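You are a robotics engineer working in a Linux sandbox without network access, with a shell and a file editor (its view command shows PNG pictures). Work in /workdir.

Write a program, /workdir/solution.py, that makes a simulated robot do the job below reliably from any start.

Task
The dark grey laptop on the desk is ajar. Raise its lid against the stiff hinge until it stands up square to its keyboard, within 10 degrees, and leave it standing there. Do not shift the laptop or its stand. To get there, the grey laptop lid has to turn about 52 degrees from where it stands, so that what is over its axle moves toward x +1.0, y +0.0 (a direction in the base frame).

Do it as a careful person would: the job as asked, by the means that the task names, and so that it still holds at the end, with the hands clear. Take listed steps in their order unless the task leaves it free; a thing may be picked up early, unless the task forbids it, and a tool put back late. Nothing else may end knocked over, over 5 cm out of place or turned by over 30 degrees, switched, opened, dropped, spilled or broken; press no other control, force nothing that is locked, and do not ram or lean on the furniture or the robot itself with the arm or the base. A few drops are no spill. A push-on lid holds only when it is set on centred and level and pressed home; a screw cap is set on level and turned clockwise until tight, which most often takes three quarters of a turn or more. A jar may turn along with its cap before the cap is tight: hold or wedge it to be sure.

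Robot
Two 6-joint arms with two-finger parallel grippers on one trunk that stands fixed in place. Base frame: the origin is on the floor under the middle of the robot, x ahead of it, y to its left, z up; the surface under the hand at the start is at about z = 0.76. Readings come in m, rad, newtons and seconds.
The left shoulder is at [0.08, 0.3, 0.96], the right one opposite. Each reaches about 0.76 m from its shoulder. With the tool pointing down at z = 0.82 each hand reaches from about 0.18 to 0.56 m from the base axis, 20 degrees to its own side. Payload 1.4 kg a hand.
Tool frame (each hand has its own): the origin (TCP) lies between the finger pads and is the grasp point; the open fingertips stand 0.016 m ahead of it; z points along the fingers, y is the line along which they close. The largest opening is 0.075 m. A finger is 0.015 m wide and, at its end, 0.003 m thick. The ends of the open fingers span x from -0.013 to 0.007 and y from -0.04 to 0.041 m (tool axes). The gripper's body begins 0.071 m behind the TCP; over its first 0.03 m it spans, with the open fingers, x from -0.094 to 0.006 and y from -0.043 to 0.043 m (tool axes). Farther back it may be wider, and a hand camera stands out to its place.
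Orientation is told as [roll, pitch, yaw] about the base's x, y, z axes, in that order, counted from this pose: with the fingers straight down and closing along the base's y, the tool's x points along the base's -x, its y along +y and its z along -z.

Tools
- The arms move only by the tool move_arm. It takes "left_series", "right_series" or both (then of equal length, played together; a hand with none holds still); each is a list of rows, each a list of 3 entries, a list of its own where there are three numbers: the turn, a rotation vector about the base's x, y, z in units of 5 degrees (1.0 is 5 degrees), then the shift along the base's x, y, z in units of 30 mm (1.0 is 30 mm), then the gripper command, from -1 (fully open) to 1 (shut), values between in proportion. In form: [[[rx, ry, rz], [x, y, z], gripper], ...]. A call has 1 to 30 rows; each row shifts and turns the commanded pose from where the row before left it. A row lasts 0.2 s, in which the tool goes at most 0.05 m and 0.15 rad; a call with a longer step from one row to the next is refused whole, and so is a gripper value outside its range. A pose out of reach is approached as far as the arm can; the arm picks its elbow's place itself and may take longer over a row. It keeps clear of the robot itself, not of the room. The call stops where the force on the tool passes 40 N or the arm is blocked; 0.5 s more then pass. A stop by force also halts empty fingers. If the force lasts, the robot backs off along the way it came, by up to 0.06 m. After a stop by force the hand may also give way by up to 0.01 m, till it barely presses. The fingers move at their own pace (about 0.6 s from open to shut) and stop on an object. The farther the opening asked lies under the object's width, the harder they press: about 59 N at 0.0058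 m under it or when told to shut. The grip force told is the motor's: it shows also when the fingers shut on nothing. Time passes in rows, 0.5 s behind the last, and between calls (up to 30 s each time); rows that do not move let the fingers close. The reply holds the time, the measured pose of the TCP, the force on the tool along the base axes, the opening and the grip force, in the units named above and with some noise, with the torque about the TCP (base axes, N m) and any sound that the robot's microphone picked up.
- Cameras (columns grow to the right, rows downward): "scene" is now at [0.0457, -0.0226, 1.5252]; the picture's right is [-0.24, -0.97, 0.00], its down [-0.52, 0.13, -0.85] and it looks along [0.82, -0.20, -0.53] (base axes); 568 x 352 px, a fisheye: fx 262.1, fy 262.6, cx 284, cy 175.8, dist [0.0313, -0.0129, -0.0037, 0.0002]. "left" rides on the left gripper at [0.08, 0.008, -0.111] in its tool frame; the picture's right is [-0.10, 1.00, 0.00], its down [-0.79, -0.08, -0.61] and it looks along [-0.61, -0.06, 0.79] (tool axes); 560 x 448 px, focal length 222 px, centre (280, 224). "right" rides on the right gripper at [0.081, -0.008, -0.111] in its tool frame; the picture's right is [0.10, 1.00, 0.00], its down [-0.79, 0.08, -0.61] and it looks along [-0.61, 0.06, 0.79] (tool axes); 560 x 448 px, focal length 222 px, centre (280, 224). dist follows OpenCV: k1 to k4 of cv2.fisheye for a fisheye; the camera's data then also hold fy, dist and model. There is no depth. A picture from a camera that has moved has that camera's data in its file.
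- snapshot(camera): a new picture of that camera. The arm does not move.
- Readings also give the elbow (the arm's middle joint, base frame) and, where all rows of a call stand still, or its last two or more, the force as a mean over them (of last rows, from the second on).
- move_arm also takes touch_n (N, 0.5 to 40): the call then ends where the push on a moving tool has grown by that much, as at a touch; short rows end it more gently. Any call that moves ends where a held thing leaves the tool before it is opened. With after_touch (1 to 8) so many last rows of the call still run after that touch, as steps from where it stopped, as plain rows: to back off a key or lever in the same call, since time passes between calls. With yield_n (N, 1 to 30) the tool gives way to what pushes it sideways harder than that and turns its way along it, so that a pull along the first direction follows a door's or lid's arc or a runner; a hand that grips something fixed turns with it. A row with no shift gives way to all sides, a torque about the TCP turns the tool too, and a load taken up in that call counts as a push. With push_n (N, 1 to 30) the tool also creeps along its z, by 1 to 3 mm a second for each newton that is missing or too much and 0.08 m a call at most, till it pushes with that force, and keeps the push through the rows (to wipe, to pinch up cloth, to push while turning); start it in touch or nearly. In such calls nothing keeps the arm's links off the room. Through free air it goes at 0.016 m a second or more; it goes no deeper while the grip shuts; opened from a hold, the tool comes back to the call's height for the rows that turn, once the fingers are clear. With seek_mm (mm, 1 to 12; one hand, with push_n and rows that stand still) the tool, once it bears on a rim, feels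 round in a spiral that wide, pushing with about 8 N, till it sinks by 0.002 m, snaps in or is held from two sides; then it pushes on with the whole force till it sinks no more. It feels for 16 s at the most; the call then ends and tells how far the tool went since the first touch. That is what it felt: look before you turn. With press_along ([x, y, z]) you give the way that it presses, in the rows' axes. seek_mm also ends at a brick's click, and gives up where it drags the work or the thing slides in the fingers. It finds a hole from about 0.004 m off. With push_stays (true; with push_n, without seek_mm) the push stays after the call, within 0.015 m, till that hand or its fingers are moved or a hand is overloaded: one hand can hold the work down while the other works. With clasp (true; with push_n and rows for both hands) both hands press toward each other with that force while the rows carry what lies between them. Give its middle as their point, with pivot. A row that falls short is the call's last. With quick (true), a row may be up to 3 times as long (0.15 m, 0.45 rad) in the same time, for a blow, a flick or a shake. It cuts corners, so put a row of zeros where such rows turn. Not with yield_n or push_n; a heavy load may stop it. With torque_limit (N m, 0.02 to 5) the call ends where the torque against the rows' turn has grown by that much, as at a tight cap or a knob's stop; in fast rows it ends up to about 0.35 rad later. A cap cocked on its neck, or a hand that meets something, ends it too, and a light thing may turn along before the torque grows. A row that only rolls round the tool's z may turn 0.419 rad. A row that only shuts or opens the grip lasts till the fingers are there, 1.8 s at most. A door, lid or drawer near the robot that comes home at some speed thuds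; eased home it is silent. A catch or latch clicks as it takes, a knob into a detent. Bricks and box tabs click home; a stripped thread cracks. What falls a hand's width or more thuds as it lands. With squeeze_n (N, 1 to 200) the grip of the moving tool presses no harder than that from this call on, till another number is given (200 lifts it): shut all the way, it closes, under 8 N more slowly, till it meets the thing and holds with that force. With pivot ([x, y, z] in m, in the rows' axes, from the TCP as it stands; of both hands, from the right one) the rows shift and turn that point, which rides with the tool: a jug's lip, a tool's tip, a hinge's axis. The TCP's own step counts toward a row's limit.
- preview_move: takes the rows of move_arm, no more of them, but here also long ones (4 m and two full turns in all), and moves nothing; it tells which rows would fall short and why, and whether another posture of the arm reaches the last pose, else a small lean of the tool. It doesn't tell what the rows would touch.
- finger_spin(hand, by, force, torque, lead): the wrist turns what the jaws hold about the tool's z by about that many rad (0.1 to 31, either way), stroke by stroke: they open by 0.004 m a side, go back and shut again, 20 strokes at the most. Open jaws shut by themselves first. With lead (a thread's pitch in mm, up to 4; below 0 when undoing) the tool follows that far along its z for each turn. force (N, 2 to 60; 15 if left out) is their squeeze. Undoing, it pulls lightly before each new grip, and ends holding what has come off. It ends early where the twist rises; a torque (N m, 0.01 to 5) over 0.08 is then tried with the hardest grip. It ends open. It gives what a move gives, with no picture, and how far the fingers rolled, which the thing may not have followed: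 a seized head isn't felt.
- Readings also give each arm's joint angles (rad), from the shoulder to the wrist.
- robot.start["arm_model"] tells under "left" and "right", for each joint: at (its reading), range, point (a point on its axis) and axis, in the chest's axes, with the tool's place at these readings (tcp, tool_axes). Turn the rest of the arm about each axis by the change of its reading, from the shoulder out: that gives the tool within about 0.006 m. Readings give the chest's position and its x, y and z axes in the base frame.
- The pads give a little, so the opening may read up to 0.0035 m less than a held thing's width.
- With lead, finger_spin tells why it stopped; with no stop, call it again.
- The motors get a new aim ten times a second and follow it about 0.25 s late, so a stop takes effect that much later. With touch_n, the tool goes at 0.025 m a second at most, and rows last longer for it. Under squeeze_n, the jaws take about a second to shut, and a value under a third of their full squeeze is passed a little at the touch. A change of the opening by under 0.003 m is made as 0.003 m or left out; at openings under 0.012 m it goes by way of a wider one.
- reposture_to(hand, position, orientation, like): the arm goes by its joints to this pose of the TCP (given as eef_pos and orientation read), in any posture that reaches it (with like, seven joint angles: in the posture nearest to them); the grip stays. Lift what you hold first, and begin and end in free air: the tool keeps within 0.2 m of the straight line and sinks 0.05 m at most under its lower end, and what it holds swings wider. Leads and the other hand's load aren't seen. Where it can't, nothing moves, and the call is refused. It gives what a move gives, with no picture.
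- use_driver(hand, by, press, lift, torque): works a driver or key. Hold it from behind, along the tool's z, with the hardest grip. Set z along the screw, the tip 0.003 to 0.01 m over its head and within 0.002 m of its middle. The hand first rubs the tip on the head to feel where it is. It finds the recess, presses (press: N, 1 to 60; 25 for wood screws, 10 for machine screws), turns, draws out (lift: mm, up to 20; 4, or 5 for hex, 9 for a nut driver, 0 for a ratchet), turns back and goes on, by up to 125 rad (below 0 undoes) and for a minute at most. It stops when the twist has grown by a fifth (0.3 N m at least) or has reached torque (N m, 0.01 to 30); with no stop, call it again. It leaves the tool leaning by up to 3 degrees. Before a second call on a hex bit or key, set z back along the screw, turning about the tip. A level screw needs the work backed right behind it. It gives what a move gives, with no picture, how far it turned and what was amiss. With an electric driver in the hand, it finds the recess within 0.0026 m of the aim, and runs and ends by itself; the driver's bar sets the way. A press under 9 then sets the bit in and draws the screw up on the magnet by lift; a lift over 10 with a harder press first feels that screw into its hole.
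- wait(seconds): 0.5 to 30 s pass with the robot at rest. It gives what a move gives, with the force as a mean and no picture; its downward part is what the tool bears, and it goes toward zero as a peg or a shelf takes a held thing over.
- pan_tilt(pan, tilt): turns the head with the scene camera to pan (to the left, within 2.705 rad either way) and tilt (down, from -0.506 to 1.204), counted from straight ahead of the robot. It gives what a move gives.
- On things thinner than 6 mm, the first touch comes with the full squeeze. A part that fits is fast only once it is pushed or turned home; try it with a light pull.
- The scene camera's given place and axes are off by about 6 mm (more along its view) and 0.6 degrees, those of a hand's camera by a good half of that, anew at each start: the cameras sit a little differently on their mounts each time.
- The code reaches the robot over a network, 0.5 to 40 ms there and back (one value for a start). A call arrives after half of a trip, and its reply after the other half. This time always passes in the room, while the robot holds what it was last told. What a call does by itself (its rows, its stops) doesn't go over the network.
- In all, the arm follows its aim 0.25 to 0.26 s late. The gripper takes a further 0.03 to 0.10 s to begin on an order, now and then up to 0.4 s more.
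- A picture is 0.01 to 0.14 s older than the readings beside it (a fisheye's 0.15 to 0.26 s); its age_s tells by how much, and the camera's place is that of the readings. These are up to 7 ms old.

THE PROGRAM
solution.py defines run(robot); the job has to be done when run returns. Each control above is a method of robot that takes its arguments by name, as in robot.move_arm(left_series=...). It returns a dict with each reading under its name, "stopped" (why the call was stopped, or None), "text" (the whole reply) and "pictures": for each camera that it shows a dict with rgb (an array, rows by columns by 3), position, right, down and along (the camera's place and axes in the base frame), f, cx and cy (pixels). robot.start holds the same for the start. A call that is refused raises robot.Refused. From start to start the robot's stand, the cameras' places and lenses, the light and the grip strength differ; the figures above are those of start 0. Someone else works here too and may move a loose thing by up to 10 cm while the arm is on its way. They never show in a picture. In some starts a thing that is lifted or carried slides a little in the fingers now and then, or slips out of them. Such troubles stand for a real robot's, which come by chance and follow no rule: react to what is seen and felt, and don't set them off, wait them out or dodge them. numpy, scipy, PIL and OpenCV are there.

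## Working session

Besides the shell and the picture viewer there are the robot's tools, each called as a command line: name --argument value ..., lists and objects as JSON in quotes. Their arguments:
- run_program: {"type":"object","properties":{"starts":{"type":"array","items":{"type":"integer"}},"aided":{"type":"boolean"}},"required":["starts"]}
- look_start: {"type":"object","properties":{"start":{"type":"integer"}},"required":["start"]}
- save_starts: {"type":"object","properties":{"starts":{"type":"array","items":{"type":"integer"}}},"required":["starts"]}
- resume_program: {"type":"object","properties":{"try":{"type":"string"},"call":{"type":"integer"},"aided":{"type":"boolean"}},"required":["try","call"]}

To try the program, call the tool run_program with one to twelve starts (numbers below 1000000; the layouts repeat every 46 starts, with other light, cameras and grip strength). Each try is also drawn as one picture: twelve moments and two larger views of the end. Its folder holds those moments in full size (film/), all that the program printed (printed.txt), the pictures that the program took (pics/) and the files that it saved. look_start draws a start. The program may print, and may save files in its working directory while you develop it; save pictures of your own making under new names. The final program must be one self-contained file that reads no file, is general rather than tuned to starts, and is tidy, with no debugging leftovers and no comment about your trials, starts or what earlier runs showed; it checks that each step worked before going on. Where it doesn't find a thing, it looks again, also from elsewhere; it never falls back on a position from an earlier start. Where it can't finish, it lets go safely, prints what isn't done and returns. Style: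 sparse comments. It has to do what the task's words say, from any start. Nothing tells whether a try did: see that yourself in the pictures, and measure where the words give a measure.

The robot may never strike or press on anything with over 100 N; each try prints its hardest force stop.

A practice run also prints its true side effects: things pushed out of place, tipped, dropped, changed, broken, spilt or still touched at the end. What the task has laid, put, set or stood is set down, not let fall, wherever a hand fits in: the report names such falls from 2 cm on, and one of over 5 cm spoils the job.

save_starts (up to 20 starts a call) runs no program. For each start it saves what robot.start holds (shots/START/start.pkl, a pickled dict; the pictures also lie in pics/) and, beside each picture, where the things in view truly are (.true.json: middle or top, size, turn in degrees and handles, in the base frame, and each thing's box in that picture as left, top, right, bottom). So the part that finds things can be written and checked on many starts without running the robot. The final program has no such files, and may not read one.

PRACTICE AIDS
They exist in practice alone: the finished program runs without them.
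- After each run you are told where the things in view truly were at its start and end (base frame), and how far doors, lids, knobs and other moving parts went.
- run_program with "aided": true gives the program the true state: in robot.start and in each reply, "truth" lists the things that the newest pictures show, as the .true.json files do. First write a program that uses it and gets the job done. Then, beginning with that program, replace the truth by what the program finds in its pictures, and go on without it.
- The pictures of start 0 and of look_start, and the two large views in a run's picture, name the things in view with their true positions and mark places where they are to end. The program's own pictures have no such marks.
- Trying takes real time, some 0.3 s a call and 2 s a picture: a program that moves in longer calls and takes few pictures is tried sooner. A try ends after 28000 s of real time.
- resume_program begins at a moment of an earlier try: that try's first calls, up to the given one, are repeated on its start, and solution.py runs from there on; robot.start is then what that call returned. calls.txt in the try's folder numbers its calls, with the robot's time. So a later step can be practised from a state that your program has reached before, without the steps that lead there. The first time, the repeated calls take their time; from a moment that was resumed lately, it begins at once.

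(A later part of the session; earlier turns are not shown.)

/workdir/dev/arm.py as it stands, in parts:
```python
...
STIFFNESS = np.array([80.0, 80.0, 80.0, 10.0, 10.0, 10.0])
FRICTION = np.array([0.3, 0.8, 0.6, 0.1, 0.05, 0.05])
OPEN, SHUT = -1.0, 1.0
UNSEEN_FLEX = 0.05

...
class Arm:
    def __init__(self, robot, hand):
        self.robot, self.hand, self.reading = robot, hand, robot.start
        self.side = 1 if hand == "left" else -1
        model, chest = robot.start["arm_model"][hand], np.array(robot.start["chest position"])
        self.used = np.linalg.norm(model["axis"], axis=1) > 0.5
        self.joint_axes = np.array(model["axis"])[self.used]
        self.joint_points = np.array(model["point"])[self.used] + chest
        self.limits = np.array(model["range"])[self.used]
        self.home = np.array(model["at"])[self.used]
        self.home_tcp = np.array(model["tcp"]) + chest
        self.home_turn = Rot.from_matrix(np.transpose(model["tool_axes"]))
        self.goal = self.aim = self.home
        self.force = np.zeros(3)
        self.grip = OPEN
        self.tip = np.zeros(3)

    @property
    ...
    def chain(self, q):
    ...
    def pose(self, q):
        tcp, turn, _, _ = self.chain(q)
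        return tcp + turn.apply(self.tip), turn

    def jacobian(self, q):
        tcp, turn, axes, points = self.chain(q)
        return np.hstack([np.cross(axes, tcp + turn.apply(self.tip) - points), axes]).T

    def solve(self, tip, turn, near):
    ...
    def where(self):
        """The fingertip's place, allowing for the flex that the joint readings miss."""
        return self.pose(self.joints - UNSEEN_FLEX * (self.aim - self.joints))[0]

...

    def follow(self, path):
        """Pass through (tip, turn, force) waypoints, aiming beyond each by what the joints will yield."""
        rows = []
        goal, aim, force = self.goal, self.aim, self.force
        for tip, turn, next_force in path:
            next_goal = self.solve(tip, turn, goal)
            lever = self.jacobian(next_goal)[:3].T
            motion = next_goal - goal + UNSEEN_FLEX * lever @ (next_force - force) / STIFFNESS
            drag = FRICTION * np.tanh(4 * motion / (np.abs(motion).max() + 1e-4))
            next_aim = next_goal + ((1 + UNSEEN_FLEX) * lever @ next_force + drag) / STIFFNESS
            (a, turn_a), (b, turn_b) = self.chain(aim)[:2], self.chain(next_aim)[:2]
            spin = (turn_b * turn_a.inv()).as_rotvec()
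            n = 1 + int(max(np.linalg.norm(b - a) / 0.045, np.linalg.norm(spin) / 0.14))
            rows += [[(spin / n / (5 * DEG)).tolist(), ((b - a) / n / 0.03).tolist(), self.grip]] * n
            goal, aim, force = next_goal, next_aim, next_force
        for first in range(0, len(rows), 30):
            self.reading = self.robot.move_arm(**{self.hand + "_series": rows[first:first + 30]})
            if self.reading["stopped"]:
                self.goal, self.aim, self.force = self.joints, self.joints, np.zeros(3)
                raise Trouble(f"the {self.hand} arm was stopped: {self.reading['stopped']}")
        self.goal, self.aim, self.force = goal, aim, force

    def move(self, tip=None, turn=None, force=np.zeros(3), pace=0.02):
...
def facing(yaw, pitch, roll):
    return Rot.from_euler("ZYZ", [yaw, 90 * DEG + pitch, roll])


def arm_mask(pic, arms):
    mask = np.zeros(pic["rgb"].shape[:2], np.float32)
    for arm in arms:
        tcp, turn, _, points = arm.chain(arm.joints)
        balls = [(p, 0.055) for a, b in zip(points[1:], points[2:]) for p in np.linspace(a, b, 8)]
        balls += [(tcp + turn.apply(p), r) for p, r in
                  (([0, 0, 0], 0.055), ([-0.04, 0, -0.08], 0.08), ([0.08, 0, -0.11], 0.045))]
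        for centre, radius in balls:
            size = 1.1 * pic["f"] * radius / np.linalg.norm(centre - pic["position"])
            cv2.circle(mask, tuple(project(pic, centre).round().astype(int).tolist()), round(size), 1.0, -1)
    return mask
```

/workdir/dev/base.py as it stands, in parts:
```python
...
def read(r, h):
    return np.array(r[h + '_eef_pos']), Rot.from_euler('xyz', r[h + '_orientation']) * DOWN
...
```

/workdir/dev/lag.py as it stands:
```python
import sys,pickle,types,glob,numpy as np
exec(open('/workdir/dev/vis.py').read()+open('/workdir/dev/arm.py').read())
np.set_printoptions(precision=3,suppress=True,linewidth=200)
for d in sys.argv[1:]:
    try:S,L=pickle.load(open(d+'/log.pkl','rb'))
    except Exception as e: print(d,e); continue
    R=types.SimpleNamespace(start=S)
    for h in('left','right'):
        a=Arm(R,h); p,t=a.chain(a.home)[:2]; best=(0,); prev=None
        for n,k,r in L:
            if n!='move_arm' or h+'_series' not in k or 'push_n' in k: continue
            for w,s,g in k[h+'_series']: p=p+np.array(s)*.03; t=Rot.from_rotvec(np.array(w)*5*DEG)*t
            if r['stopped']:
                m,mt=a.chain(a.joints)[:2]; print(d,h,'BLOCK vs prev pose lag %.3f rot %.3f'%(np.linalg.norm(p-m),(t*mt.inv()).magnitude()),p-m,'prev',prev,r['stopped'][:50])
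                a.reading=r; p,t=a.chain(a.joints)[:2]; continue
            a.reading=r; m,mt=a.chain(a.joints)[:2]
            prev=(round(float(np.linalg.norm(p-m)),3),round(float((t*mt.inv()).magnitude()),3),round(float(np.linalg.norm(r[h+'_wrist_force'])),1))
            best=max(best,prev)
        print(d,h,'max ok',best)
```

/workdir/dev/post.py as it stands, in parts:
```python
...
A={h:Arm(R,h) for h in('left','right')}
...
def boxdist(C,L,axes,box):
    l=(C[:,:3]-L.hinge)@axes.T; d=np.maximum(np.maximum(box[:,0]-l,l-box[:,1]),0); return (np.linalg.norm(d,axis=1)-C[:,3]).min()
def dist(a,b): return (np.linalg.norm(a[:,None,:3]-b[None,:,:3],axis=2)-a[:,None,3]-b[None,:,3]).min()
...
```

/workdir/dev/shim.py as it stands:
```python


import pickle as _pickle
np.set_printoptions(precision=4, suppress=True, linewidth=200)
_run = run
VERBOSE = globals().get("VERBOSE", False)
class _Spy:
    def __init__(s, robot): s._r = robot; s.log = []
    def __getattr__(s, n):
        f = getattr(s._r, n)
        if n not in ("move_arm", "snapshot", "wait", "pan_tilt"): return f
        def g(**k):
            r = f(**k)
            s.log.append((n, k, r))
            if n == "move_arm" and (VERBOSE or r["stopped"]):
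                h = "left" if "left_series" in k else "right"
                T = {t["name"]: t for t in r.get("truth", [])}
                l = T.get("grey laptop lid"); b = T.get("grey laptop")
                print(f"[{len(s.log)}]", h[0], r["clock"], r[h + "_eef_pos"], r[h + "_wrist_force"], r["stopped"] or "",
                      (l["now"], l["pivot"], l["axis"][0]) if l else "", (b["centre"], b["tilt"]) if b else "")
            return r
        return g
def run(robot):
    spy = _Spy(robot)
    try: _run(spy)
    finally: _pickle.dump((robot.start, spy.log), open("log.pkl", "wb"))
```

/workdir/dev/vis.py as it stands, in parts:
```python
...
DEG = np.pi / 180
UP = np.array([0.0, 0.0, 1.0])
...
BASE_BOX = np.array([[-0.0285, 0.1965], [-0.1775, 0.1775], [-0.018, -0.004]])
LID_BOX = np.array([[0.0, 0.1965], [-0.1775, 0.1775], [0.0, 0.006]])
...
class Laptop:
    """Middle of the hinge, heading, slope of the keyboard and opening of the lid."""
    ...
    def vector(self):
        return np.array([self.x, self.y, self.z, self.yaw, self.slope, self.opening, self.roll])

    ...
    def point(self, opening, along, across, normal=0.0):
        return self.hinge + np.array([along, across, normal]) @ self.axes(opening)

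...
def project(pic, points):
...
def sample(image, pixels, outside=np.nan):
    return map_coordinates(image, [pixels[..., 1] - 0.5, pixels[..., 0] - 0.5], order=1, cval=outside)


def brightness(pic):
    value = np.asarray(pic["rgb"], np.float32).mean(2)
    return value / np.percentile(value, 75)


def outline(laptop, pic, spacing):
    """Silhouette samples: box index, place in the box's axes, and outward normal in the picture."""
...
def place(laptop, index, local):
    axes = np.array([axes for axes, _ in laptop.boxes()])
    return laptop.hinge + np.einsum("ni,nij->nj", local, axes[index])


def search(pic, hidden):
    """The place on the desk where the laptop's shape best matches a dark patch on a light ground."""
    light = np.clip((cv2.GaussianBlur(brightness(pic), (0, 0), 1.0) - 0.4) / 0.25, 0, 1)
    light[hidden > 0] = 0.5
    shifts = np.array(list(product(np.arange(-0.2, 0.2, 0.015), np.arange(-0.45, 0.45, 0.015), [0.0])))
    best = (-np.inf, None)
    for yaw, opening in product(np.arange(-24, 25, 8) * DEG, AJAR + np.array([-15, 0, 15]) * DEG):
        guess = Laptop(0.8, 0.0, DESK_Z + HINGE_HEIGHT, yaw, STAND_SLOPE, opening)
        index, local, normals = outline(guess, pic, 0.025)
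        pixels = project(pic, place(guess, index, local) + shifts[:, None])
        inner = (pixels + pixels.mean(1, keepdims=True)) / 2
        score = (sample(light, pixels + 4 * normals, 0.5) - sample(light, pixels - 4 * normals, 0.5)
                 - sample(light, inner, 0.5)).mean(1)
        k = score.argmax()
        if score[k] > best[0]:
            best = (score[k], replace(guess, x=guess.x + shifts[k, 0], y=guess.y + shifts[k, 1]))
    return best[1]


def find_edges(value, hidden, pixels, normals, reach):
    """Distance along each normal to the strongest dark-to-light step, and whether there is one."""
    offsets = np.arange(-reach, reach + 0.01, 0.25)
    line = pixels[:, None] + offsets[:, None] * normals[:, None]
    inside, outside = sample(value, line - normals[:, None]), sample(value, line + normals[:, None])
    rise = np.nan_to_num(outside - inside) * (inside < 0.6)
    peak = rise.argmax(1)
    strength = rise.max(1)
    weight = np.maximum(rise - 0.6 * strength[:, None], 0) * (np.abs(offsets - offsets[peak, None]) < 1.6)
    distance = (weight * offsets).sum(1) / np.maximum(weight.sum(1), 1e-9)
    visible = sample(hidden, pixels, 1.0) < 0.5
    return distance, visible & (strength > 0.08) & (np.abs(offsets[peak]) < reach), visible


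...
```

View /tmp/m.png

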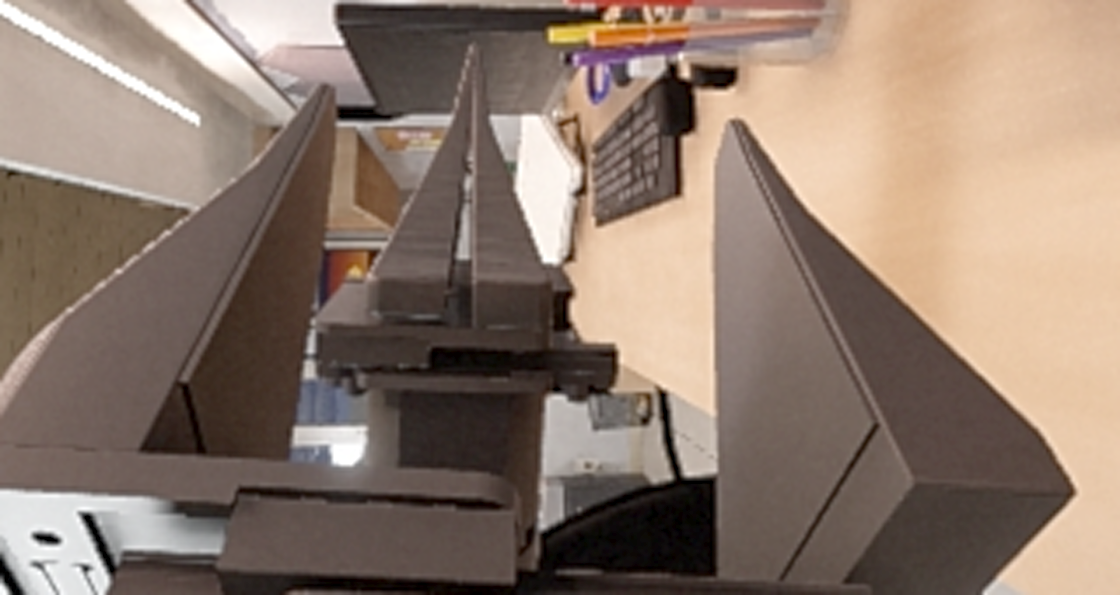

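```bash
cd /workdir && cat > dev/post4.py <<'EOF'
import io,contextlib
with contextlib.redirect_stdout(io.StringIO()): exec(open('/workdir/dev/post.py').read().split("if __name__")[0])
def cloud(arm,q,w=0):
    tcp,turn,axes,pts=arm.chain(q); P=[]
    for s in(-1,1):
        for t in np.linspace(0,1.15,16):
            for x in np.linspace(-0.008-0.042*t,0.006,3):
                for y in (0,0.002+0.023*min(t,1)): P.append((x,s*(w/2+y),0.016-0.071*t,0))
    for x in np.linspace(-.094,.006,6):
        for y in np.linspace(-.043,.043,6):
            for z in(-.071,-.083,-.095): P.append((x,y,z,0))
    for z in np.linspace(-.11,-.17,5): P.append((-.044,0,z,.03))
    P.append((.085,0,-.118,.025)); P.append((.04,0,-.125,.012))
    P=np.array(P); W=np.c_[tcp+turn.apply(P[:,:3]),P[:,3]]
    ex=[np.r_[pts[4]+k*axes[4],.035] for k in(-.06,-.03,0,.03)]+[np.r_[pts[3],.045]]+[np.r_[p,.035] for p in np.linspace(pts[2],pts[3],6)]
    return np.vstack([W,ex])
def fmax(a,q,d):
    J=a.jacobian(q)[:3].T@d/STIFFNESS*1.0; p=a.chain(q)[0]
    f=0.225/np.linalg.norm(a.chain(q+20*J)[0]-p)*20
    return f,(q+f*J)[3]
if __name__=='__main__':
  for y,hn,ln in((-0.009,'left','right'),):
    L=Laptop(.811,y,.87,-.03,23*DEG,38*DEG); h,l=A[hn],A[ln]; s=h.side
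    h.tip=np.array([-.002,0,.016]); HC=[]
    print(h.joint_axes)
    for yaw,p,ro in((12,24,90),(25,24,90),(12,24,-90),(25,24,-90)):
        q=h.solve(L.point(0,.19,.1*s),facing(-s*yaw*DEG,p*DEG,s*ro*DEG),h.home); HC.append(cloud(h,q,0)); print('hold',q.round(2),'%.1f'%fmax(h,q,-UP)[0])
    for roll in(50,70,90):
      for o,d,yaws,ps in((38,.05,(25,35),(8,)),(52,.05,(25,35),(18,)),(64,.05,(25,35),(28,)),(64,0,(35,50),(0,-12)),(88,0,(30,),(-12,))):
        l.tip=np.array([0.004,s*(0.002+.324*d)*np.sign(facing(0,0,s*roll*DEG).apply([0,s,0])[2]),.016-d])
        for yaw in yaws:
          for p in ps:
            r=.1965 if d else .182
            at=L.point(o*DEG,r,.025*s); T=facing(s*yaw*DEG,p*DEG,s*roll*DEG)
            try:q=l.solve(at,T,l.home)
            except Trouble: print(roll,o,yaw,'no');continue
            C=cloud(l,q); n=192; f,q4=fmax(l,q,L.axes(o*DEG)[2])
            lo=(C[:n,:3]-L.hinge)@L.axes(o*DEG).T; pen=lo[lo[:,0]<.1965,2].max()
            print(roll,o,d,yaw,p,q.round(1),'e %.0f'%((l.pose(q)[1]*T.inv()).magnitude()/DEG),'N %.1f q4 %.2f'%(f*r/.18,q4),'pen %.3f lid %.3f'%(pen,boxdist(C[n:],L,L.axes(o*DEG),LID_BOX)),'hand',np.array([dist(C,c) for c in HC]))
EOF
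python dev/post4.py
```

```text
[[ 0.     0.    -1.   ]
 [-0.004  1.     0.   ]
 [-0.004  1.     0.   ]
 [-0.004  1.     0.   ]
 [ 1.     0.004  0.007]
 [-0.007  0.006  1.   ]]
hold [ 0.48  0.99  1.75 -0.74  1.81 -1.46] 20.1
hold [ 0.4   0.97  1.83 -0.8   1.53 -1.59] 18.7
hold [ 0.29  0.96  1.83 -0.81  1.65  1.6 ] 18.6
hold [ 0.21  0.99  1.77 -0.76  1.36  1.48] 19.8
50 38 0.05 25 8 [ 0.4  1.   1.5 -0.7  1.6  0.9] e 0 N 19.3 q4 -1.08 pen 0.036 lid 0.003 hand [-0.01  -0.002 -0.025  0.001]
50 38 0.05 35 8 [ 0.4  1.   1.4 -0.7  1.4  0.8] e 0 N 20.2 q4 -1.03 pen 0.040 lid 0.000 hand [-0.004  0.013 -0.015  0.017]
50 52 0.05 25 18 [ 0.4  0.9  1.2 -0.2  1.6  0.9] e 0 N 19.6 q4 -0.59 pen 0.035 lid 0.000 hand [0.002 0.029 0.033 0.047]
50 52 0.05 35 18 [ 0.4  1.   1.1 -0.2  1.4  0.8] e 0 N 20.5 q4 -0.54 pen 0.040 lid 0.000 hand [0.02  0.04  0.039 0.058]
50 64 0.05 25 28 [0.4 1.1 0.6 0.3 1.6 0.9] e 1 N 21.6 q4 -0.05 pen 0.034 lid 0.004 hand [0.029 0.057 0.087 0.097]
50 64 0.05 35 28 [0.4 1.1 0.6 0.3 1.4 0.8] e 5 N 22.3 q4 -0.11 pen 0.035 lid 0.002 hand [0.038 0.069 0.084 0.099]
50 64 0 35 0 [ 0.4  0.9  1.4 -0.7  1.3  0.9] e 0 N 19.4 q4 -1.09 pen 0.010 lid 0.008 hand [0.031 0.054 0.05  0.071]
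50 64 0 35 -12 [ 0.4  1.   1.4 -1.1  1.3  0.9] e 0 N 21.2 q4 -1.41 pen 0.008 lid 0.000 hand [0.012 0.029 0.03  0.053]
50 64 0 50 0 [ 0.3  1.   1.2 -0.6  1.   0.9] e 0 N 21.5 q4 -0.97 pen 0.014 lid 0.000 hand [0.062 0.08  0.074 0.1  ]
50 64 0 50 -12 [ 0.3  1.1  1.2 -1.   1.   1. ] e 0 N 23.0 q4 -1.30 pen 0.010 lid 0.000 hand [0.039 0.057 0.053 0.082]
50 88 0 30 -12 [ 0.3  1.1  1.  -0.7  1.4  0.9] e 0 N 30.6 q4 -1.00 pen 0.007 lid 0.017 hand [0.067 0.08  0.096 0.111]
70 38 0.05 25 8 [ 0.4  1.   1.5 -0.8  1.6  1.2] e 0 N 19.5 q4 -1.13 pen 0.026 lid 0.000 hand [-0.011 -0.01  -0.009 -0.002]
70 38 0.05 35 8 [ 0.4  1.   1.4 -0.7  1.4  1.2] e 0 N 20.5 q4 -1.07 pen 0.033 lid 0.000 hand [ 0.003  0.002 -0.01   0.009]
70 52 0.05 25 18 [ 0.4  0.9  1.3 -0.3  1.6  1.2] e 0 N 19.7 q4 -0.66 pen 0.027 lid 0.000 hand [-0.012  0.02   0.052  0.057]
70 52 0.05 35 18 [ 0.4  1.   1.2 -0.2  1.4  1.2] e 0 N 20.7 q4 -0.60 pen 0.035 lid 0.000 hand [0.002 0.038 0.051 0.062]
70 64 0.05 25 28 [0.4 1.  0.8 0.3 1.5 1.2] e 0 N 21.5 q4 -0.13 pen 0.029 lid 0.000 hand [0.031 0.051 0.081 0.109]
70 64 0.05 35 28 [0.4 1.1 0.6 0.3 1.4 1.1] e 1 N 22.7 q4 -0.06 pen 0.036 lid 0.000 hand [0.038 0.064 0.097 0.113]
70 64 0 35 0 [ 0.3  0.9  1.4 -0.7  1.3  1.2] e 0 N 20.0 q4 -1.11 pen 0.008 lid 0.000 hand [0.021 0.058 0.066 0.08 ]
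70 64 0 35 -12 [ 0.3  1.   1.4 -1.1  1.3  1.3] e 0 N 22.0 q4 -1.41 pen 0.007 lid 0.006 hand [0.015 0.04  0.041 0.058]
70 64 0 50 0 [ 0.3  1.   1.2 -0.6  1.   1.2] e 0 N 22.4 q4 -0.98 pen 0.016 lid 0.000 hand [0.06  0.09  0.084 0.105]
70 64 0 50 -12 [ 0.3  1.1  1.2 -1.   1.   1.4] e 0 N 24.0 q4 -1.28 pen 0.009 lid 0.000 hand [0.048 0.066 0.06  0.084]
70 88 0 30 -12 [ 0.3  1.1  1.  -0.8  1.4  1.3] e 0 N 31.6 q4 -0.97 pen 0.006 lid 0.022 hand [0.059 0.081 0.106 0.118]
90 38 0.05 25 8 [ 0.4  1.   1.5 -0.8  1.6  1.6] e 0 N 19.8 q4 -1.18 pen 0.011 lid 0.002 hand [-0.03   0.003  0.019  0.018]
90 38 0.05 35 8 [ 0.4  1.1  1.4 -0.8  1.4  1.5] e 0 N 20.8 q4 -1.13 pen 0.014 lid 0.000 hand [-0.017  0.015  0.014  0.022]
90 52 0.05 25 18 [ 0.4  0.9  1.3 -0.4  1.6  1.6] e 0 N 19.8 q4 -0.72 pen 0.015 lid 0.000 hand [-0.003  0.018  0.054  0.079]
90 52 0.05 35 18 [ 0.4  1.   1.2 -0.3  1.4  1.5] e 0 N 20.8 q4 -0.67 pen 0.021 lid 0.000 hand [0.003 0.033 0.072 0.081]
90 64 0.05 25 28 [0.4 1.  0.9 0.1 1.6 1.6] e 0 N 21.3 q4 -0.22 pen 0.017 lid 0.002 hand [0.049 0.061 0.084 0.107]
90 64 0.05 35 28 [0.4 1.1 0.8 0.2 1.4 1.5] e 0 N 22.5 q4 -0.14 pen 0.026 lid 0.000 hand [0.052 0.07  0.097 0.123]
90 64 0 35 0 [ 0.3  0.9  1.4 -0.8  1.3  1.6] e 0 N 20.6 q4 -1.14 pen 0.005 lid 0.002 hand [0.03  0.063 0.091 0.102]
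90 64 0 35 -12 [ 0.3  1.1  1.4 -1.1  1.3  1.6] e 0 N 22.8 q4 -1.41 pen 0.005 lid 0.005 hand [0.015 0.052 0.064 0.077]
90 64 0 50 0 [ 0.3  1.1  1.2 -0.7  1.   1.6] e 0 N 23.1 q4 -1.00 pen 0.016 lid 0.000 hand [0.064 0.1   0.105 0.123]
90 64 0 50 -12 [ 0.3  1.2  1.1 -1.   1.   1.7] e 0 N 24.8 q4 -1.27 pen 0.006 lid 0.000 hand [0.053 0.085 0.08  0.101]
90 88 0 30 -12 [ 0.3  1.2  0.9 -0.8  1.4  1.6] e 0 N 32.9 q4 -0.95 pen 0.006 lid 0.021 hand [0.065 0.086 0.112 0.135]
```

```bash
cd /workdir && cat > dev/post5.py <<'EOF'
exec(open('/workdir/dev/post4.py').read().split("if __name__=='__main__':\n  for y,hn")[0])
y,hn,ln=(-0.009,'left','right')
L=Laptop(.811,y,.87,-.03,23*DEG,38*DEG); h,l=A[hn],A[ln]; s=h.side
h.tip=np.array([-.002,0,.016]); HC=[]
for yaw,p,ro in((12,24,90),(25,24,90),(12,24,-90),(25,24,-90)):
    q=h.solve(L.point(0,.19,.1*s),facing(-s*yaw*DEG,p*DEG,s*ro*DEG),h.home); HC.append(cloud(h,q,0))
F=np.array([(x,sg*(0.002+0.023*min(t,1)),0.016-0.071*t) for sg in(-1,1) for t in np.linspace(0,1.15,90) for x in (-0.008-0.042*t,0.006)])
def ev(o,roll,yaw,p,rt,lat=.03):
    T=facing(s*yaw*DEG,p*DEG,s*roll*DEG); ax=L.axes(o*DEG)
    lo=T.apply(F-[0,0,.016])@ax.T+[rt,0,0]; ok=lo[:,0]<=.1965; k=np.where(ok,lo[:,2],-9).argmax(); r=lo[k,0]; l.tip=F[k]
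    try:q=l.solve(L.point(o*DEG,r,lat*s),T,l.home)
    except Trouble: return None
    C=cloud(l,q); f,q4=fmax(l,q,ax[2])
    return dict(e=(l.pose(q)[1]*T.inv()).magnitude()/DEG,N=f*r/.18,q4=q4,lid=boxdist(C[192:],L,ax,LID_BOX),base=min(boxdist(C,L,L.axes(0),BASE_BOX),(C[:,2]-C[:,3]).min()-.76),hand=np.array([dist(C,c) for c in HC]),r=r,c=F[k])
def show(k,v): print(*k,'N %.1f q4 %.2f e%.0f lid %.0f base %.0f r %.0f'%(v['N'],v['q4'],v['e'],v['lid']*1e3,v['base']*1e3,v['r']*1e3),(v['hand']*1e3).astype(int),(v['c']*1e3).astype(int))
if __name__=='__main__':
  for o in(38,52):
    R=[]
    for k in product((o,),(0,45,-45,90,-90,112,-112),(25,40,55),(-12,0,12,24),(.182,.165,.145)):
        v=ev(*k)
        if v and v['e']<3 and v['q4']>-1.5 and v['lid']>.008 and v['base']>.02 and v['hand'].max()>.02 and v['N']>19.5: R.append((k,v))
    for k,v in sorted(R,key=lambda kv:-kv[1]['N'])[:22]: show(k,v)
EOF
time python dev/post5.py
```

```text
38 -45 25 0 0.145 N 20.4 q4 -1.35 e0 lid 20 base 41 r 196 [-1 10 24 41] [-32 -15 -26]
38 112 25 0 0.165 N 20.3 q4 -1.48 e0 lid 9 base 51 r 196 [-36   4  26  40] [  6  12 -15]
38 -45 25 24 0.145 N 20.1 q4 -0.64 e0 lid 10 base 49 r 196 [ 6 21 31 53] [-41 -20 -39]
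38 0 25 12 0.145 N 20.1 q4 -0.91 e0 lid 12 base 22 r 196 [-6  4  2 33] [-45 -22 -48]
38 -90 25 24 0.165 N 20.0 q4 -0.67 e0 lid 27 base 86 r 196 [-15   1  24  23] [  6 -14 -23]
38 -45 25 0 0.165 N 20.0 q4 -1.41 e0 lid 36 base 53 r 196 [-19  12  18  40] [-22 -10  -8]
38 -45 25 12 0.145 N 19.9 q4 -1.01 e0 lid 15 base 58 r 196 [ 2 17 27 47] [-36 -17 -31]
38 -90 25 24 0.182 N 19.7 q4 -0.71 e0 lid 45 base 104 r 196 [-28   0  30  29] [ 6 -8 -4]
38 0 25 24 0.165 N 19.6 q4 -0.58 e0 lid 24 base 60 r 196 [14 23 -1 31] [-36 -17 -31]
38 -45 25 0 0.182 N 19.6 q4 -1.46 e0 lid 52 base 63 r 196 [-20  11  20  43] [-13  -4   6]
38 0 25 0 0.165 N 19.6 q4 -1.35 e0 lid 34 base 23 r 196 [ 4  8 10 32] [-28 -12 -17]
52 0 40 -12 0.165 N 21.7 q4 -1.47 e0 lid 18 base 43 r 196 [19 42 40 66] [-30 -14 -22]
52 -112 25 12 0.145 N 21.6 q4 -0.90 e0 lid 18 base 112 r 196 [ 5 10 30 36] [  6 -18 -35]
52 -90 25 12 0.145 N 21.6 q4 -0.82 e0 lid 12 base 111 r 196 [ 2 16 31 40] [  6 -19 -39]
52 -45 25 0 0.145 N 21.3 q4 -1.19 e0 lid 22 base 69 r 196 [23 36 62 80] [-31 -14 -23]
52 0 25 0 0.145 N 21.1 q4 -1.11 e0 lid 21 base 57 r 196 [-6 16 13 40] [-38 -18 -35]
52 -90 25 24 0.145 N 21.0 q4 -0.47 e0 lid 13 base 104 r 196 [ 2 11 42 51] [  6 -20 -39]
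52 -112 25 12 0.165 N 20.9 q4 -0.97 e0 lid 38 base 128 r 196 [-3 14 26 32] [  6 -12 -15]
52 0 55 0 0.182 N 20.9 q4 -1.16 e0 lid 10 base 68 r 196 [ 55  78  68 101] [-21  -9  -6]
52 -90 25 12 0.165 N 20.8 q4 -0.89 e0 lid 29 base 128 r 196 [-7  9 44 56] [  6 -12 -17]
52 -112 25 24 0.145 N 20.7 q4 -0.56 e0 lid 23 base 106 r 196 [ 6 17 34 41] [  6 -18 -36]
52 0 25 24 0.145 N 20.6 q4 -0.39 e0 lid 16 base 86 r 196 [ 7 24  4 35] [-43 -21 -43]
52 -45 25 0 0.165 N 20.6 q4 -1.25 e0 lid 38 base 87 r 196 [17 37 59 79] [-21  -9  -6]
52 -45 40 0 0.145 N 20.6 q4 -1.19 e0 lid 8 base 55 r 196 [24 49 71 90] [-32 -15 -26]
52 -112 25 12 0.182 N 20.5 q4 -1.01 e0 lid 55 base 138 r 196 [-13  17  29  35] [ 6 -6  1]
52 -90 25 12 0.182 N 20.4 q4 -0.94 e0 lid 45 base 142 r 196 [-22   8  46  61] [ 6 -7  0]
52 -45 25 12 0.145 N 20.3 q4 -0.86 e0 lid 20 base 93 r 196 [30 44 66 87] [-32 -15 -25]
52 -45 25 24 0.145 N 20.3 q4 -0.48 e0 lid 17 base 95 r 196 [38 53 73 92] [-35 -16 -29]
52 0 25 12 0.145 N 20.3 q4 -0.78 e0 lid 19 base 75 r 196 [ 0 16  2 34] [-39 -19 -37]
52 -90 25 24 0.165 N 20.3 q4 -0.51 e0 lid 32 base 124 r 196 [-10  10  44  70] [  6 -13 -18]
52 0 40 0 0.165 N 20.2 q4 -1.17 e0 lid 18 base 65 r 196 [21 43 33 64] [-30 -14 -21]
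52 0 55 24 0.182 N 20.1 q4 -0.32 e0 lid 10 base 120 r 196 [ 69  98  94 109] [-22 -10  -8]
52 0 55 12 0.182 N 20.1 q4 -0.76 e0 lid 9 base 94 r 196 [ 66  90  79 111] [-21  -9  -6]
real	0m15.111s
user	0m13.362s
sys	0m1.934s
```

```bash
cd /workdir && python - <<'EOF'
import pickle,numpy as np
S,L=pickle.load(open('runs/013_start1/log.pkl','rb'))
for i,(n,k,r) in enumerate(L):
    if i>=len(L)-9:
        print(i,n,{a:b for a,b in k.items() if 'series' not in a},r['clock'],r['left_eef_pos'],r['left_wrist_force'],r['stopped'],r['text'].split('\n')[0][:300])
EOF
python dev/lag.py runs/013_start1 runs/014_start1 runs/012_start3 runs/010_start1 runs/009_start0 2>&1 | cut -c1-250
```

```text
35 move_arm {} 44.8 [0.6608, 0.0332, 0.8232] [-1.2, -1.5, 15.5] None clock: 44.8
36 move_arm {} 46.5 [0.6608, 0.0332, 0.8232] [-0.6, -0.9, 15.6] None clock: 46.5
37 move_arm {'push_n': 25, 'press_along': [0, 0, -1], 'push_stays': True} 50.1 [0.6755, 0.0292, 0.819] [-7.8, 2.9, 21.4] None clock: 50.1
38 move_arm {} 52.4 [0.6798, 0.0276, 0.8182] [-8.3, 2.7, 21.9] None clock: 52.4
39 move_arm {'push_n': 25, 'press_along': [0, 0, -1], 'push_stays': True} 56.4 [0.6929, 0.0258, 0.829] [-8.0, 2.4, 7.2] stopped in row 15 (left hand): the arm was blocked (hand on something outside); the commanded pose is now the measured one clock: 56.4
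40 move_arm {} 58.6 [0.6941, 0.0244, 0.8302] [-4.5, 2.5, 1.7] None clock: 58.6
41 move_arm {'push_n': 30, 'press_along': [0, 0, -1], 'push_stays': True} 62.1 [0.7124, 0.0142, 0.8302] [-8.8, 3.7, 9.6] None clock: 62.1
42 move_arm {} 64.3 [0.7149, 0.0132, 0.829] [-8.0, 3.4, 10.5] None clock: 64.3
43 wait {'seconds': 2} 66.8 [0.7149, 0.0132, 0.829] [-7.8, 3.6, 9.9] None clock: 66.8
runs/013_start1 left max ok (0.194, 0.535, 14.5)
runs/013_start1 right max ok (0.076, 0.206, 9.2)
runs/014_start1 left BLOCK vs prev pose lag 0.242 rot 0.676 [-0.135  0.065 -0.19 ] prev (0.229, 0.636, 22.2) stopped in row 1 (left hand): the arm was blocked 
runs/014_start1 left max ok (0.229, 0.636, 22.2)
runs/014_start1 right max ok (0.006, 0.015, 4.5)
runs/012_start3 left BLOCK vs prev pose lag 0.269 rot 0.771 [-0.058  0.03   0.261] prev (0.228, 0.711, 19.6) stopped in row 6 (left hand): the arm was blocked 
runs/012_start3 left max ok (0.228, 0.711, 19.6)
runs/012_start3 right max ok (0.205, 0.577, 21.1)
runs/010_start1 [Errno 2] No such file or directory: 'runs/010_start1/log.pkl'
runs/009_start0 left max ok (0.07, 0.275, 12.5)
runs/009_start0 right max ok (0.006, 0.019, 2.6)
```

```bash
cd /workdir && cat > /tmp/p.py <<'EOF'
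exec(open('/workdir/dev/post5.py').read().split("if __name__=='__main__':\n  for o in")[0])
for o,p in((38,4),(50,0),(62,-4),(75,-8),(88,-10)):
  for roll,yaw in((100,25),(100,33)):
    k=(o,roll,yaw,p,.178); show(k,ev(*k))
EOF
python /tmp/p.py; cat > dev/exp8.py <<'EOF'


def run(robot):
    left, right = Arm(robot, "left"), Arm(robot, "right")
    robot.pan_tilt(pan=0.0, tilt=0.72)
    robot.wait(seconds=0.5)
    r = robot.snapshot(camera="scene")
    T=[t for t in r["truth"] if t["name"]=="grey laptop lid"][0]
    laptop=Laptop(*T["pivot"],-1.8*DEG,23*DEG,38*DEG)
    lifter, holder = (left, right) if laptop.y > 0 else (right, left)
    s = holder.side
    for arm in (holder, lifter):
        arm.tip, arm.grip = np.array([0, 0, 0.016]), SHUT
        arm.move(arm.where() + 0.08 * UP)
    hold_turn = facing(laptop.yaw - s * 25 * DEG, 27 * DEG, -s*90*DEG)
    hold_at = laptop.point(0.0, 0.18, s * 0.10)
    lift_turn = facing(laptop.yaw + s * 28 * DEG, 4*DEG, s*100*DEG)
    lift_at = laptop.point(laptop.opening, .178, s * 0.03)
    lifter.move(lift_at + [-0.13, -s * 0.11, -0.015], lift_turn)
    robot.snapshot(camera=lifter.hand)
    lifter.move(lift_at + [-0.07, -s * 0.11, -0.015])
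    robot.snapshot(camera=lifter.hand)
    holder.move(hold_at + [-0.13, s*0.0, 0.05], hold_turn)
    robot.snapshot(camera=holder.hand)
    holder.move(hold_at + [-0.06, s*0.0, 0.04])
    robot.snapshot(camera=holder.hand)
    lifter.move(lift_at + [-0.06, 0, -0.015])
    robot.snapshot(camera=lifter.hand)
EOF
cat dev/vis.py dev/arm.py dev/exp8.py dev/shim.py > solution.py
```

```text
38 100 25 4 0.178 N 19.8 q4 -1.33 e0 lid 18 base 78 r 196 [-45 -27  15  35] [-28  12 -17]
38 100 33 4 0.178 N 20.4 q4 -1.28 e0 lid 0 base 68 r 196 [-48 -19  17  32] [-34  16 -28]
50 100 25 0 0.178 N 17.3 q4 -1.39 e0 lid 19 base 100 r 175 [-21  11  56  64] [-8  2 16]
50 100 33 0 0.178 N 17.7 q4 -1.36 e0 lid 2 base 94 r 174 [-4 32 63 69] [-8  2 16]
62 100 25 -4 0.178 N 19.4 q4 -1.33 e0 lid 22 base 114 r 176 [ 1 25 63 88] [-8  2 16]
62 100 33 -4 0.178 N 19.8 q4 -1.29 e0 lid 6 base 108 r 175 [12 43 84 92] [-8  2 16]
75 100 25 -8 0.178 N 23.9 q4 -1.21 e0 lid 27 base 123 r 176 [ 30  47  76 104] [-8  2 16]
75 100 33 -8 0.178 N 24.2 q4 -1.16 e0 lid 9 base 116 r 176 [ 37  62  95 116] [-8  2 16]
88 100 25 -10 0.178 N 32.0 q4 -0.96 e0 lid 32 base 126 r 177 [ 63  76  97 118] [-8  2 16]
88 100 33 -10 0.178 N 31.8 q4 -0.90 e0 lid 16 base 120 r 177 [ 69  87 113 136] [-8  2 16]
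```

run_program --starts '[4,6]' --aided true

```text
start 4: the program ran to its end; ended at 17 s after 15 calls; force stops 0; side effects: none; picture: runs/017_start4/film.png
truly, at the start (base frame, m): grey laptop lid middle [0.718, -0.056, 0.898], turned to 38.0 degrees (shut 0.0, open 100.0); mouse pad middle [0.578, -0.378, 0.762], turned -98.0 degrees; fineliner pen middle [0.666, 0.314, 0.844], turned 179.0 degrees; fineliner pen middle [0.671, 0.298, 0.841], turned -145.0 degrees; fineliner pen middle [0.671, 0.332, 0.847], turned 143.0 degrees; fineliner pen middle [0.685, 0.286, 0.85], turned -109.0 degrees; fineliner pen middle [0.703, 0.287, 0.841], turned -73.0 degrees; pen cup middle [0.695, 0.314, 0.807], turned -90.0 degrees; fineliner pen middle [0.704, 0.341, 0.841], turned 71.0 degrees; fineliner pen middle [0.719, 0.296, 0.85], turned -37.0 degrees; fineliner pen middle [0.719, 0.331, 0.844], turned 35.0 degrees; fineliner pen middle [0.725, 0.314, 0.847], turned -1.0 degrees; headset middle [0.731, 0.53, 0.781], turned -80.0 degrees; grey laptop power key middle [0.792, -0.211, 0.86], slid to -0.0 (shut 0.0, open 0.002); notepad middle [0.782, 0.19, 0.763], turned -96.0 degrees; grey laptop middle [0.738, -0.057, 0.827], turned -92.0 degrees
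truly, at the end (base frame, m): grey laptop lid middle [0.718, -0.056, 0.898], turned to 38.0 degrees (shut 0.0, open 100.0); grey laptop middle [0.738, -0.057, 0.827], turned -92.0 degrees; laptop stand middle [0.728, -0.056, 0.809], turned -92.0 degrees; fineliner pen middle [0.685, 0.286, 0.85], turned -109.0 degrees; fineliner pen middle [0.671, 0.298, 0.841], turned -145.0 degrees; notepad middle [0.782, 0.19, 0.763], turned -96.0 degrees; fineliner pen middle [0.666, 0.314, 0.844], turned 179.0 degrees; pen cup middle [0.695, 0.314, 0.807], turned -90.0 degrees; fineliner pen middle [0.671, 0.332, 0.847], turned 143.0 degrees; fineliner pen middle [0.725, 0.314, 0.847], turned -1.0 degrees; fineliner pen middle [0.719, 0.331, 0.844], turned 35.0 degrees; fineliner pen middle [0.704, 0.341, 0.841], turned 71.0 degrees; mouse pad middle [0.578, -0.378, 0.762], turned -98.0 degrees; round speaker middle [0.805, 0.385, 0.78], turned -90.0 degrees
truly, parts that move: grey laptop lid turns from 0 (shut) to 100 (open) degrees: 38 at the start, 38 to 38 on the way, 38 at the end; grey laptop power key slides from 0 (shut) to 2 (open) mm: -0 at the start, -0 to -0 on the way, -0 at the end

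start 6: the program ran to its end; ended at 17 s after 15 calls; force stops 0; side effects: none; picture: runs/017_start6/film.png
truly, at the start (base frame, m): grey laptop lid middle [0.718, 0.044, 0.898], turned to 38.0 degrees (shut 0.0, open 100.0); mouse pad middle [0.578, -0.278, 0.762], turned -98.0 degrees; computer mouse middle [0.615, -0.317, 0.781], turned -100.0 degrees; fineliner pen middle [0.671, 0.398, 0.841], turned -145.0 degrees; fineliner pen middle [0.685, 0.386, 0.85], turned -109.0 degrees; fineliner pen middle [0.703, 0.387, 0.841], turned -73.0 degrees; fineliner pen middle [0.686, 0.443, 0.85], turned 107.0 degrees; pen cup middle [0.695, 0.414, 0.807], turned -90.0 degrees; fineliner pen middle [0.725, 0.414, 0.847], turned -1.0 degrees; notepad middle [0.782, 0.29, 0.763], turned -96.0 degrees; grey laptop middle [0.738, 0.043, 0.827], turned -92.0 degrees; laptop stand middle [0.728, 0.044, 0.809], turned -92.0 degrees; laptop charging plug middle [0.831, 0.188, 0.882], turned -92.0 degrees
truly, at the end (base frame, m): grey laptop lid middle [0.718, 0.044, 0.898], turned to 38.0 degrees (shut 0.0, open 100.0); grey laptop middle [0.738, 0.043, 0.827], turned -92.0 degrees; laptop stand middle [0.728, 0.044, 0.809], turned -92.0 degrees; mouse pad middle [0.578, -0.278, 0.762], turned -98.0 degrees; computer mouse middle [0.615, -0.317, 0.781], turned -100.0 degrees; network cable middle [0.839, -0.309, 0.771]; notepad middle [0.782, 0.29, 0.763], turned -96.0 degrees; fineliner pen middle [0.685, 0.386, 0.85], turned -109.0 degrees; fineliner pen middle [0.671, 0.398, 0.841], turned -145.0 degrees; fineliner pen middle [0.703, 0.387, 0.841], turned -73.0 degrees; fineliner pen middle [0.666, 0.414, 0.844], turned 179.0 degrees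; fineliner pen middle [0.671, 0.432, 0.847], turned 143.0 degrees; fineliner pen middle [0.725, 0.414, 0.847], turned -1.0 degrees; white chair middle [0.453, -0.112, 0.4], turned -98.0 degrees; pen cup middle [0.695, 0.414, 0.807], turned -90.0 degrees; fineliner pen middle [0.719, 0.431, 0.844], turned 35.0 degrees
truly, parts that move: grey laptop lid turns from 0 (shut) to 100 (open) degrees: 38 at the start, 38 to 38 on the way, 38 at the end; grey laptop power key slides from 0 (shut) to 2 (open) mm: -0 at the start, -0 to -0 on the way, -0 at the end
```

```bash
cd /workdir && cat > /tmp/z.py <<'EOF'
import sys,pickle,types,numpy as np,cv2
rows=[]
for d in sys.argv[1:]:
    S,L=pickle.load(open(d+'/log.pkl','rb'))
    pics=[r['pictures'][k['camera']] for n,k,r in L if n=='snapshot' and k['camera']!='scene']
    rows.append(np.hstack([cv2.resize(np.ascontiguousarray(np.rot90(p['rgb'][:,:,::-1],1 if p['right'][2]>0 else -1)),None,fx=.8,fy=.8,interpolation=cv2.INTER_AREA) for p in pics]))
cv2.imwrite('/tmp/m.png',np.vstack(rows))
EOF
python /tmp/z.py runs/017*
```

```text
(no output)
```

View /tmp/m.png

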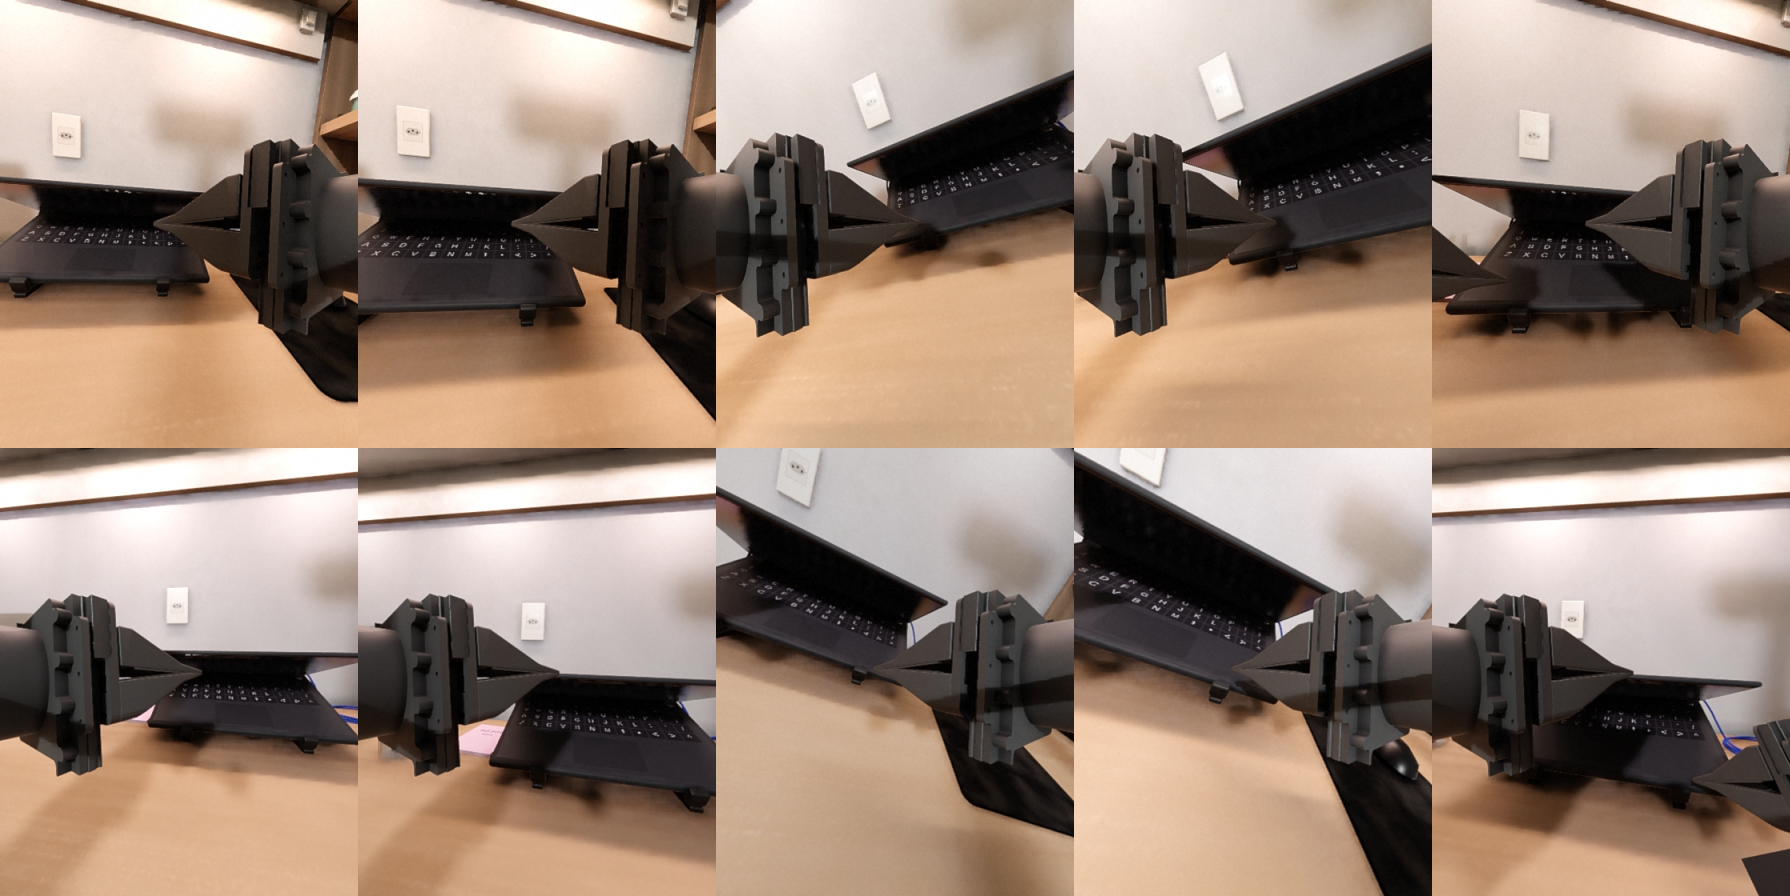

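```bash
cd /workdir && cp dev/vis.py dev/vis2.py && cp dev/arm.py dev/arm2.py && python - <<'EOF'
import re
v=open('dev/vis2.py').read()
a=v.index('def search(pic'); b=v.index('def find_edges')
v=v[:a]+'''def contrast(light, pixels, normals):
    """How well outlines (last but one axis) enclose a dark patch on a light ground."""
    inner = (pixels + pixels.mean(-2, keepdims=True)) / 2
    return (sample(light, pixels + 4 * normals, 0.5) - sample(light, pixels - 4 * normals, 0.5)
            - sample(light, inner, 0.5)).mean(-1)


def search(pic, hidden, guesses, shifts):
    """The guess and shift that match the picture best."""
    light = np.clip((cv2.GaussianBlur(brightness(pic), (0, 0), 1.0) - 0.4) / 0.25, 0, 1)
    light[hidden > 0] = 0.5
    best = (-np.inf, None)
    for guess in guesses:
        index, local, normals = outline(guess, pic, 0.025)
        score = contrast(light, project(pic, place(guess, index, local) + shifts[:, None]), normals)
        if score.max() > best[0]:
            best = (score.max(), Laptop(*guess.hinge + shifts[score.argmax()], *guess.vector()[3:]))
    return best[1]


'''+v[b:]
open('dev/vis2.py','w').write(v)

s=open('dev/arm2.py').read()
s=s.replace('''        self.grip = OPEN
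        self.tip = np.zeros(3)
''','''        self.bias, self.offset = np.zeros(6), np.zeros(3)
''').replace('OPEN, SHUT = -1.0, 1.0\n','SHUT = 1.0\nFINGERTIP = np.array([0.0, 0.0, 0.016])\n').replace('self.grip]','SHUT]')
s=s.replace('''        tcp, turn, _, _ = self.chain(q)
        return tcp + turn.apply(self.tip), turn
''','''        """The fingertip's place and the hand's turn at these joint readings."""
        tcp, turn, _, _ = self.chain(q + self.bias)
        return tcp + turn.apply(FINGERTIP) + self.offset, turn
''').replace('''        tcp, turn, axes, points = self.chain(q)
        return np.hstack([np.cross(axes, tcp + turn.apply(self.tip) - points), axes]).T
''','''        tcp, turn, axes, points = self.chain(q + self.bias)
        return np.hstack([np.cross(axes, tcp + turn.apply(FINGERTIP) - points), axes]).T
''')
s=s.replace('''    def follow(self, path):''','''    def picture(self):
        """A picture from the hand's camera, with the camera's pose corrected like the hand's."""
        pic = dict(self.robot.snapshot(camera=self.hand)["pictures"][self.hand])
        tcp, read_turn, _, _ = self.chain(self.joints)
        tip, turn = self.pose(self.joints)
        pic["position"] = tip + turn.apply(read_turn.inv().apply(pic["position"] - tcp) - FINGERTIP)
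        for key in ("right", "down", "along"):
            pic[key] = (turn * read_turn.inv()).apply(pic[key])
        return pic

    def calibrate(self, seen, laptop):
        """Correct the hand's pose so that the laptop as seen from it falls on the known laptop."""
        fix = Rot.from_matrix(laptop.axes(0.0).T @ seen.axes(0.0))
        tip = laptop.hinge + fix.apply(self.pose(self.joints)[0] - seen.hinge)
        self.bias[3:] += np.linalg.solve(self.jacobian(self.joints)[3:, 3:], fix.as_rotvec())
        self.offset += tip - self.pose(self.joints)[0]

    def follow(self, path):''')
s=s[:s.index('def arm_mask')]+'''def corners(*spans):
    return np.array(list(product(*spans)))


HAND_PARTS = [np.vstack([corners((-0.016, 0.013), (-0.009, 0.009), [0.023]),
                         corners((-0.06, 0.015), (-0.035, 0.035), (-0.07, -0.05))]),
              corners((-0.094, 0.014), (-0.062, 0.062), (-0.16, -0.062)),
              corners((0.0, 0.11), (-0.03, 0.03), (-0.17, -0.1))]


def arm_mask(pic, arms):
    """Marks where the arms may hide the scene."""
    mask = np.zeros(pic["rgb"].shape[:2], np.float32)
    joint_housing = corners(*[(-0.045, 0.045)] * 3)
    for arm in arms:
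        tcp, turn, _, points = arm.chain(arm.joints + arm.bias)
        parts = [tcp + turn.apply(part) for part in HAND_PARTS]
        parts += [np.vstack([a + joint_housing, b + joint_housing]) for a, b in zip(points[1:], points[2:])]
        own_camera = np.linalg.norm(parts[2].mean(0) + arm.offset - pic["position"]) < 0.05
        for part in parts[:2] if own_camera else parts:
            if ((part + arm.offset - pic["position"]) @ pic["along"]).min() > 0 or own_camera:
                pixels = np.clip(project(pic, part + arm.offset), -3e4, 3e4)
                cv2.fillConvexPoly(mask, cv2.convexHull(pixels.astype(np.int32)), 1.0)
    return mask
'''
open('dev/arm2.py','w').write(s)
EOF
cat > dev/exp8.py <<'EOF'


def run(robot):
    left, right = Arm(robot, "left"), Arm(robot, "right")
    robot.pan_tilt(pan=0.0, tilt=0.72)
    robot.wait(seconds=0.5)
    r = robot.snapshot(camera="scene")
    T=[t for t in r["truth"] if t["name"]=="grey laptop lid"][0]
    laptop=Laptop(*T["pivot"],-1.8*DEG,23*DEG,38*DEG)
    for arm in (left,right):
        arm.move(arm.where() + 0.08 * UP)
    for lifter, holder in ((left, right),(right, left)):
        s = holder.side
        hold_turn = facing(laptop.yaw - s * 25 * DEG, 27 * DEG, -s*90*DEG)
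        hold_at = laptop.point(0.0, 0.18, s * 0.10)
        lift_turn = facing(laptop.yaw + s * 25 * DEG, 4*DEG, s*100*DEG)
        lift_at = laptop.point(laptop.opening, .178, s * 0.03)
        lifter.move(lift_at + [-0.17, -s * 0.12, 0.0], lift_turn)
        holder.move(hold_at + [-0.17, s*0.04, 0.09], hold_turn)
        robot.snapshot(camera=lifter.hand)
        robot.snapshot(camera=holder.hand)
        holder.move(hold_at + [-0.06, s*0.04, 0.04])
        robot.snapshot(camera=holder.hand)
        lifter.move(lift_at + [-0.06, -s * 0.12, -0.02])
        robot.snapshot(camera=lifter.hand)
        holder.move(hold_at + [-0.17, s*0.1, 0.14])
        lifter.move(lift_at + [-0.17, -s * 0.22, 0.03])
EOF
cat dev/vis2.py dev/arm2.py dev/exp8.py dev/shim.py > solution.py
```

```text
(no output)
```

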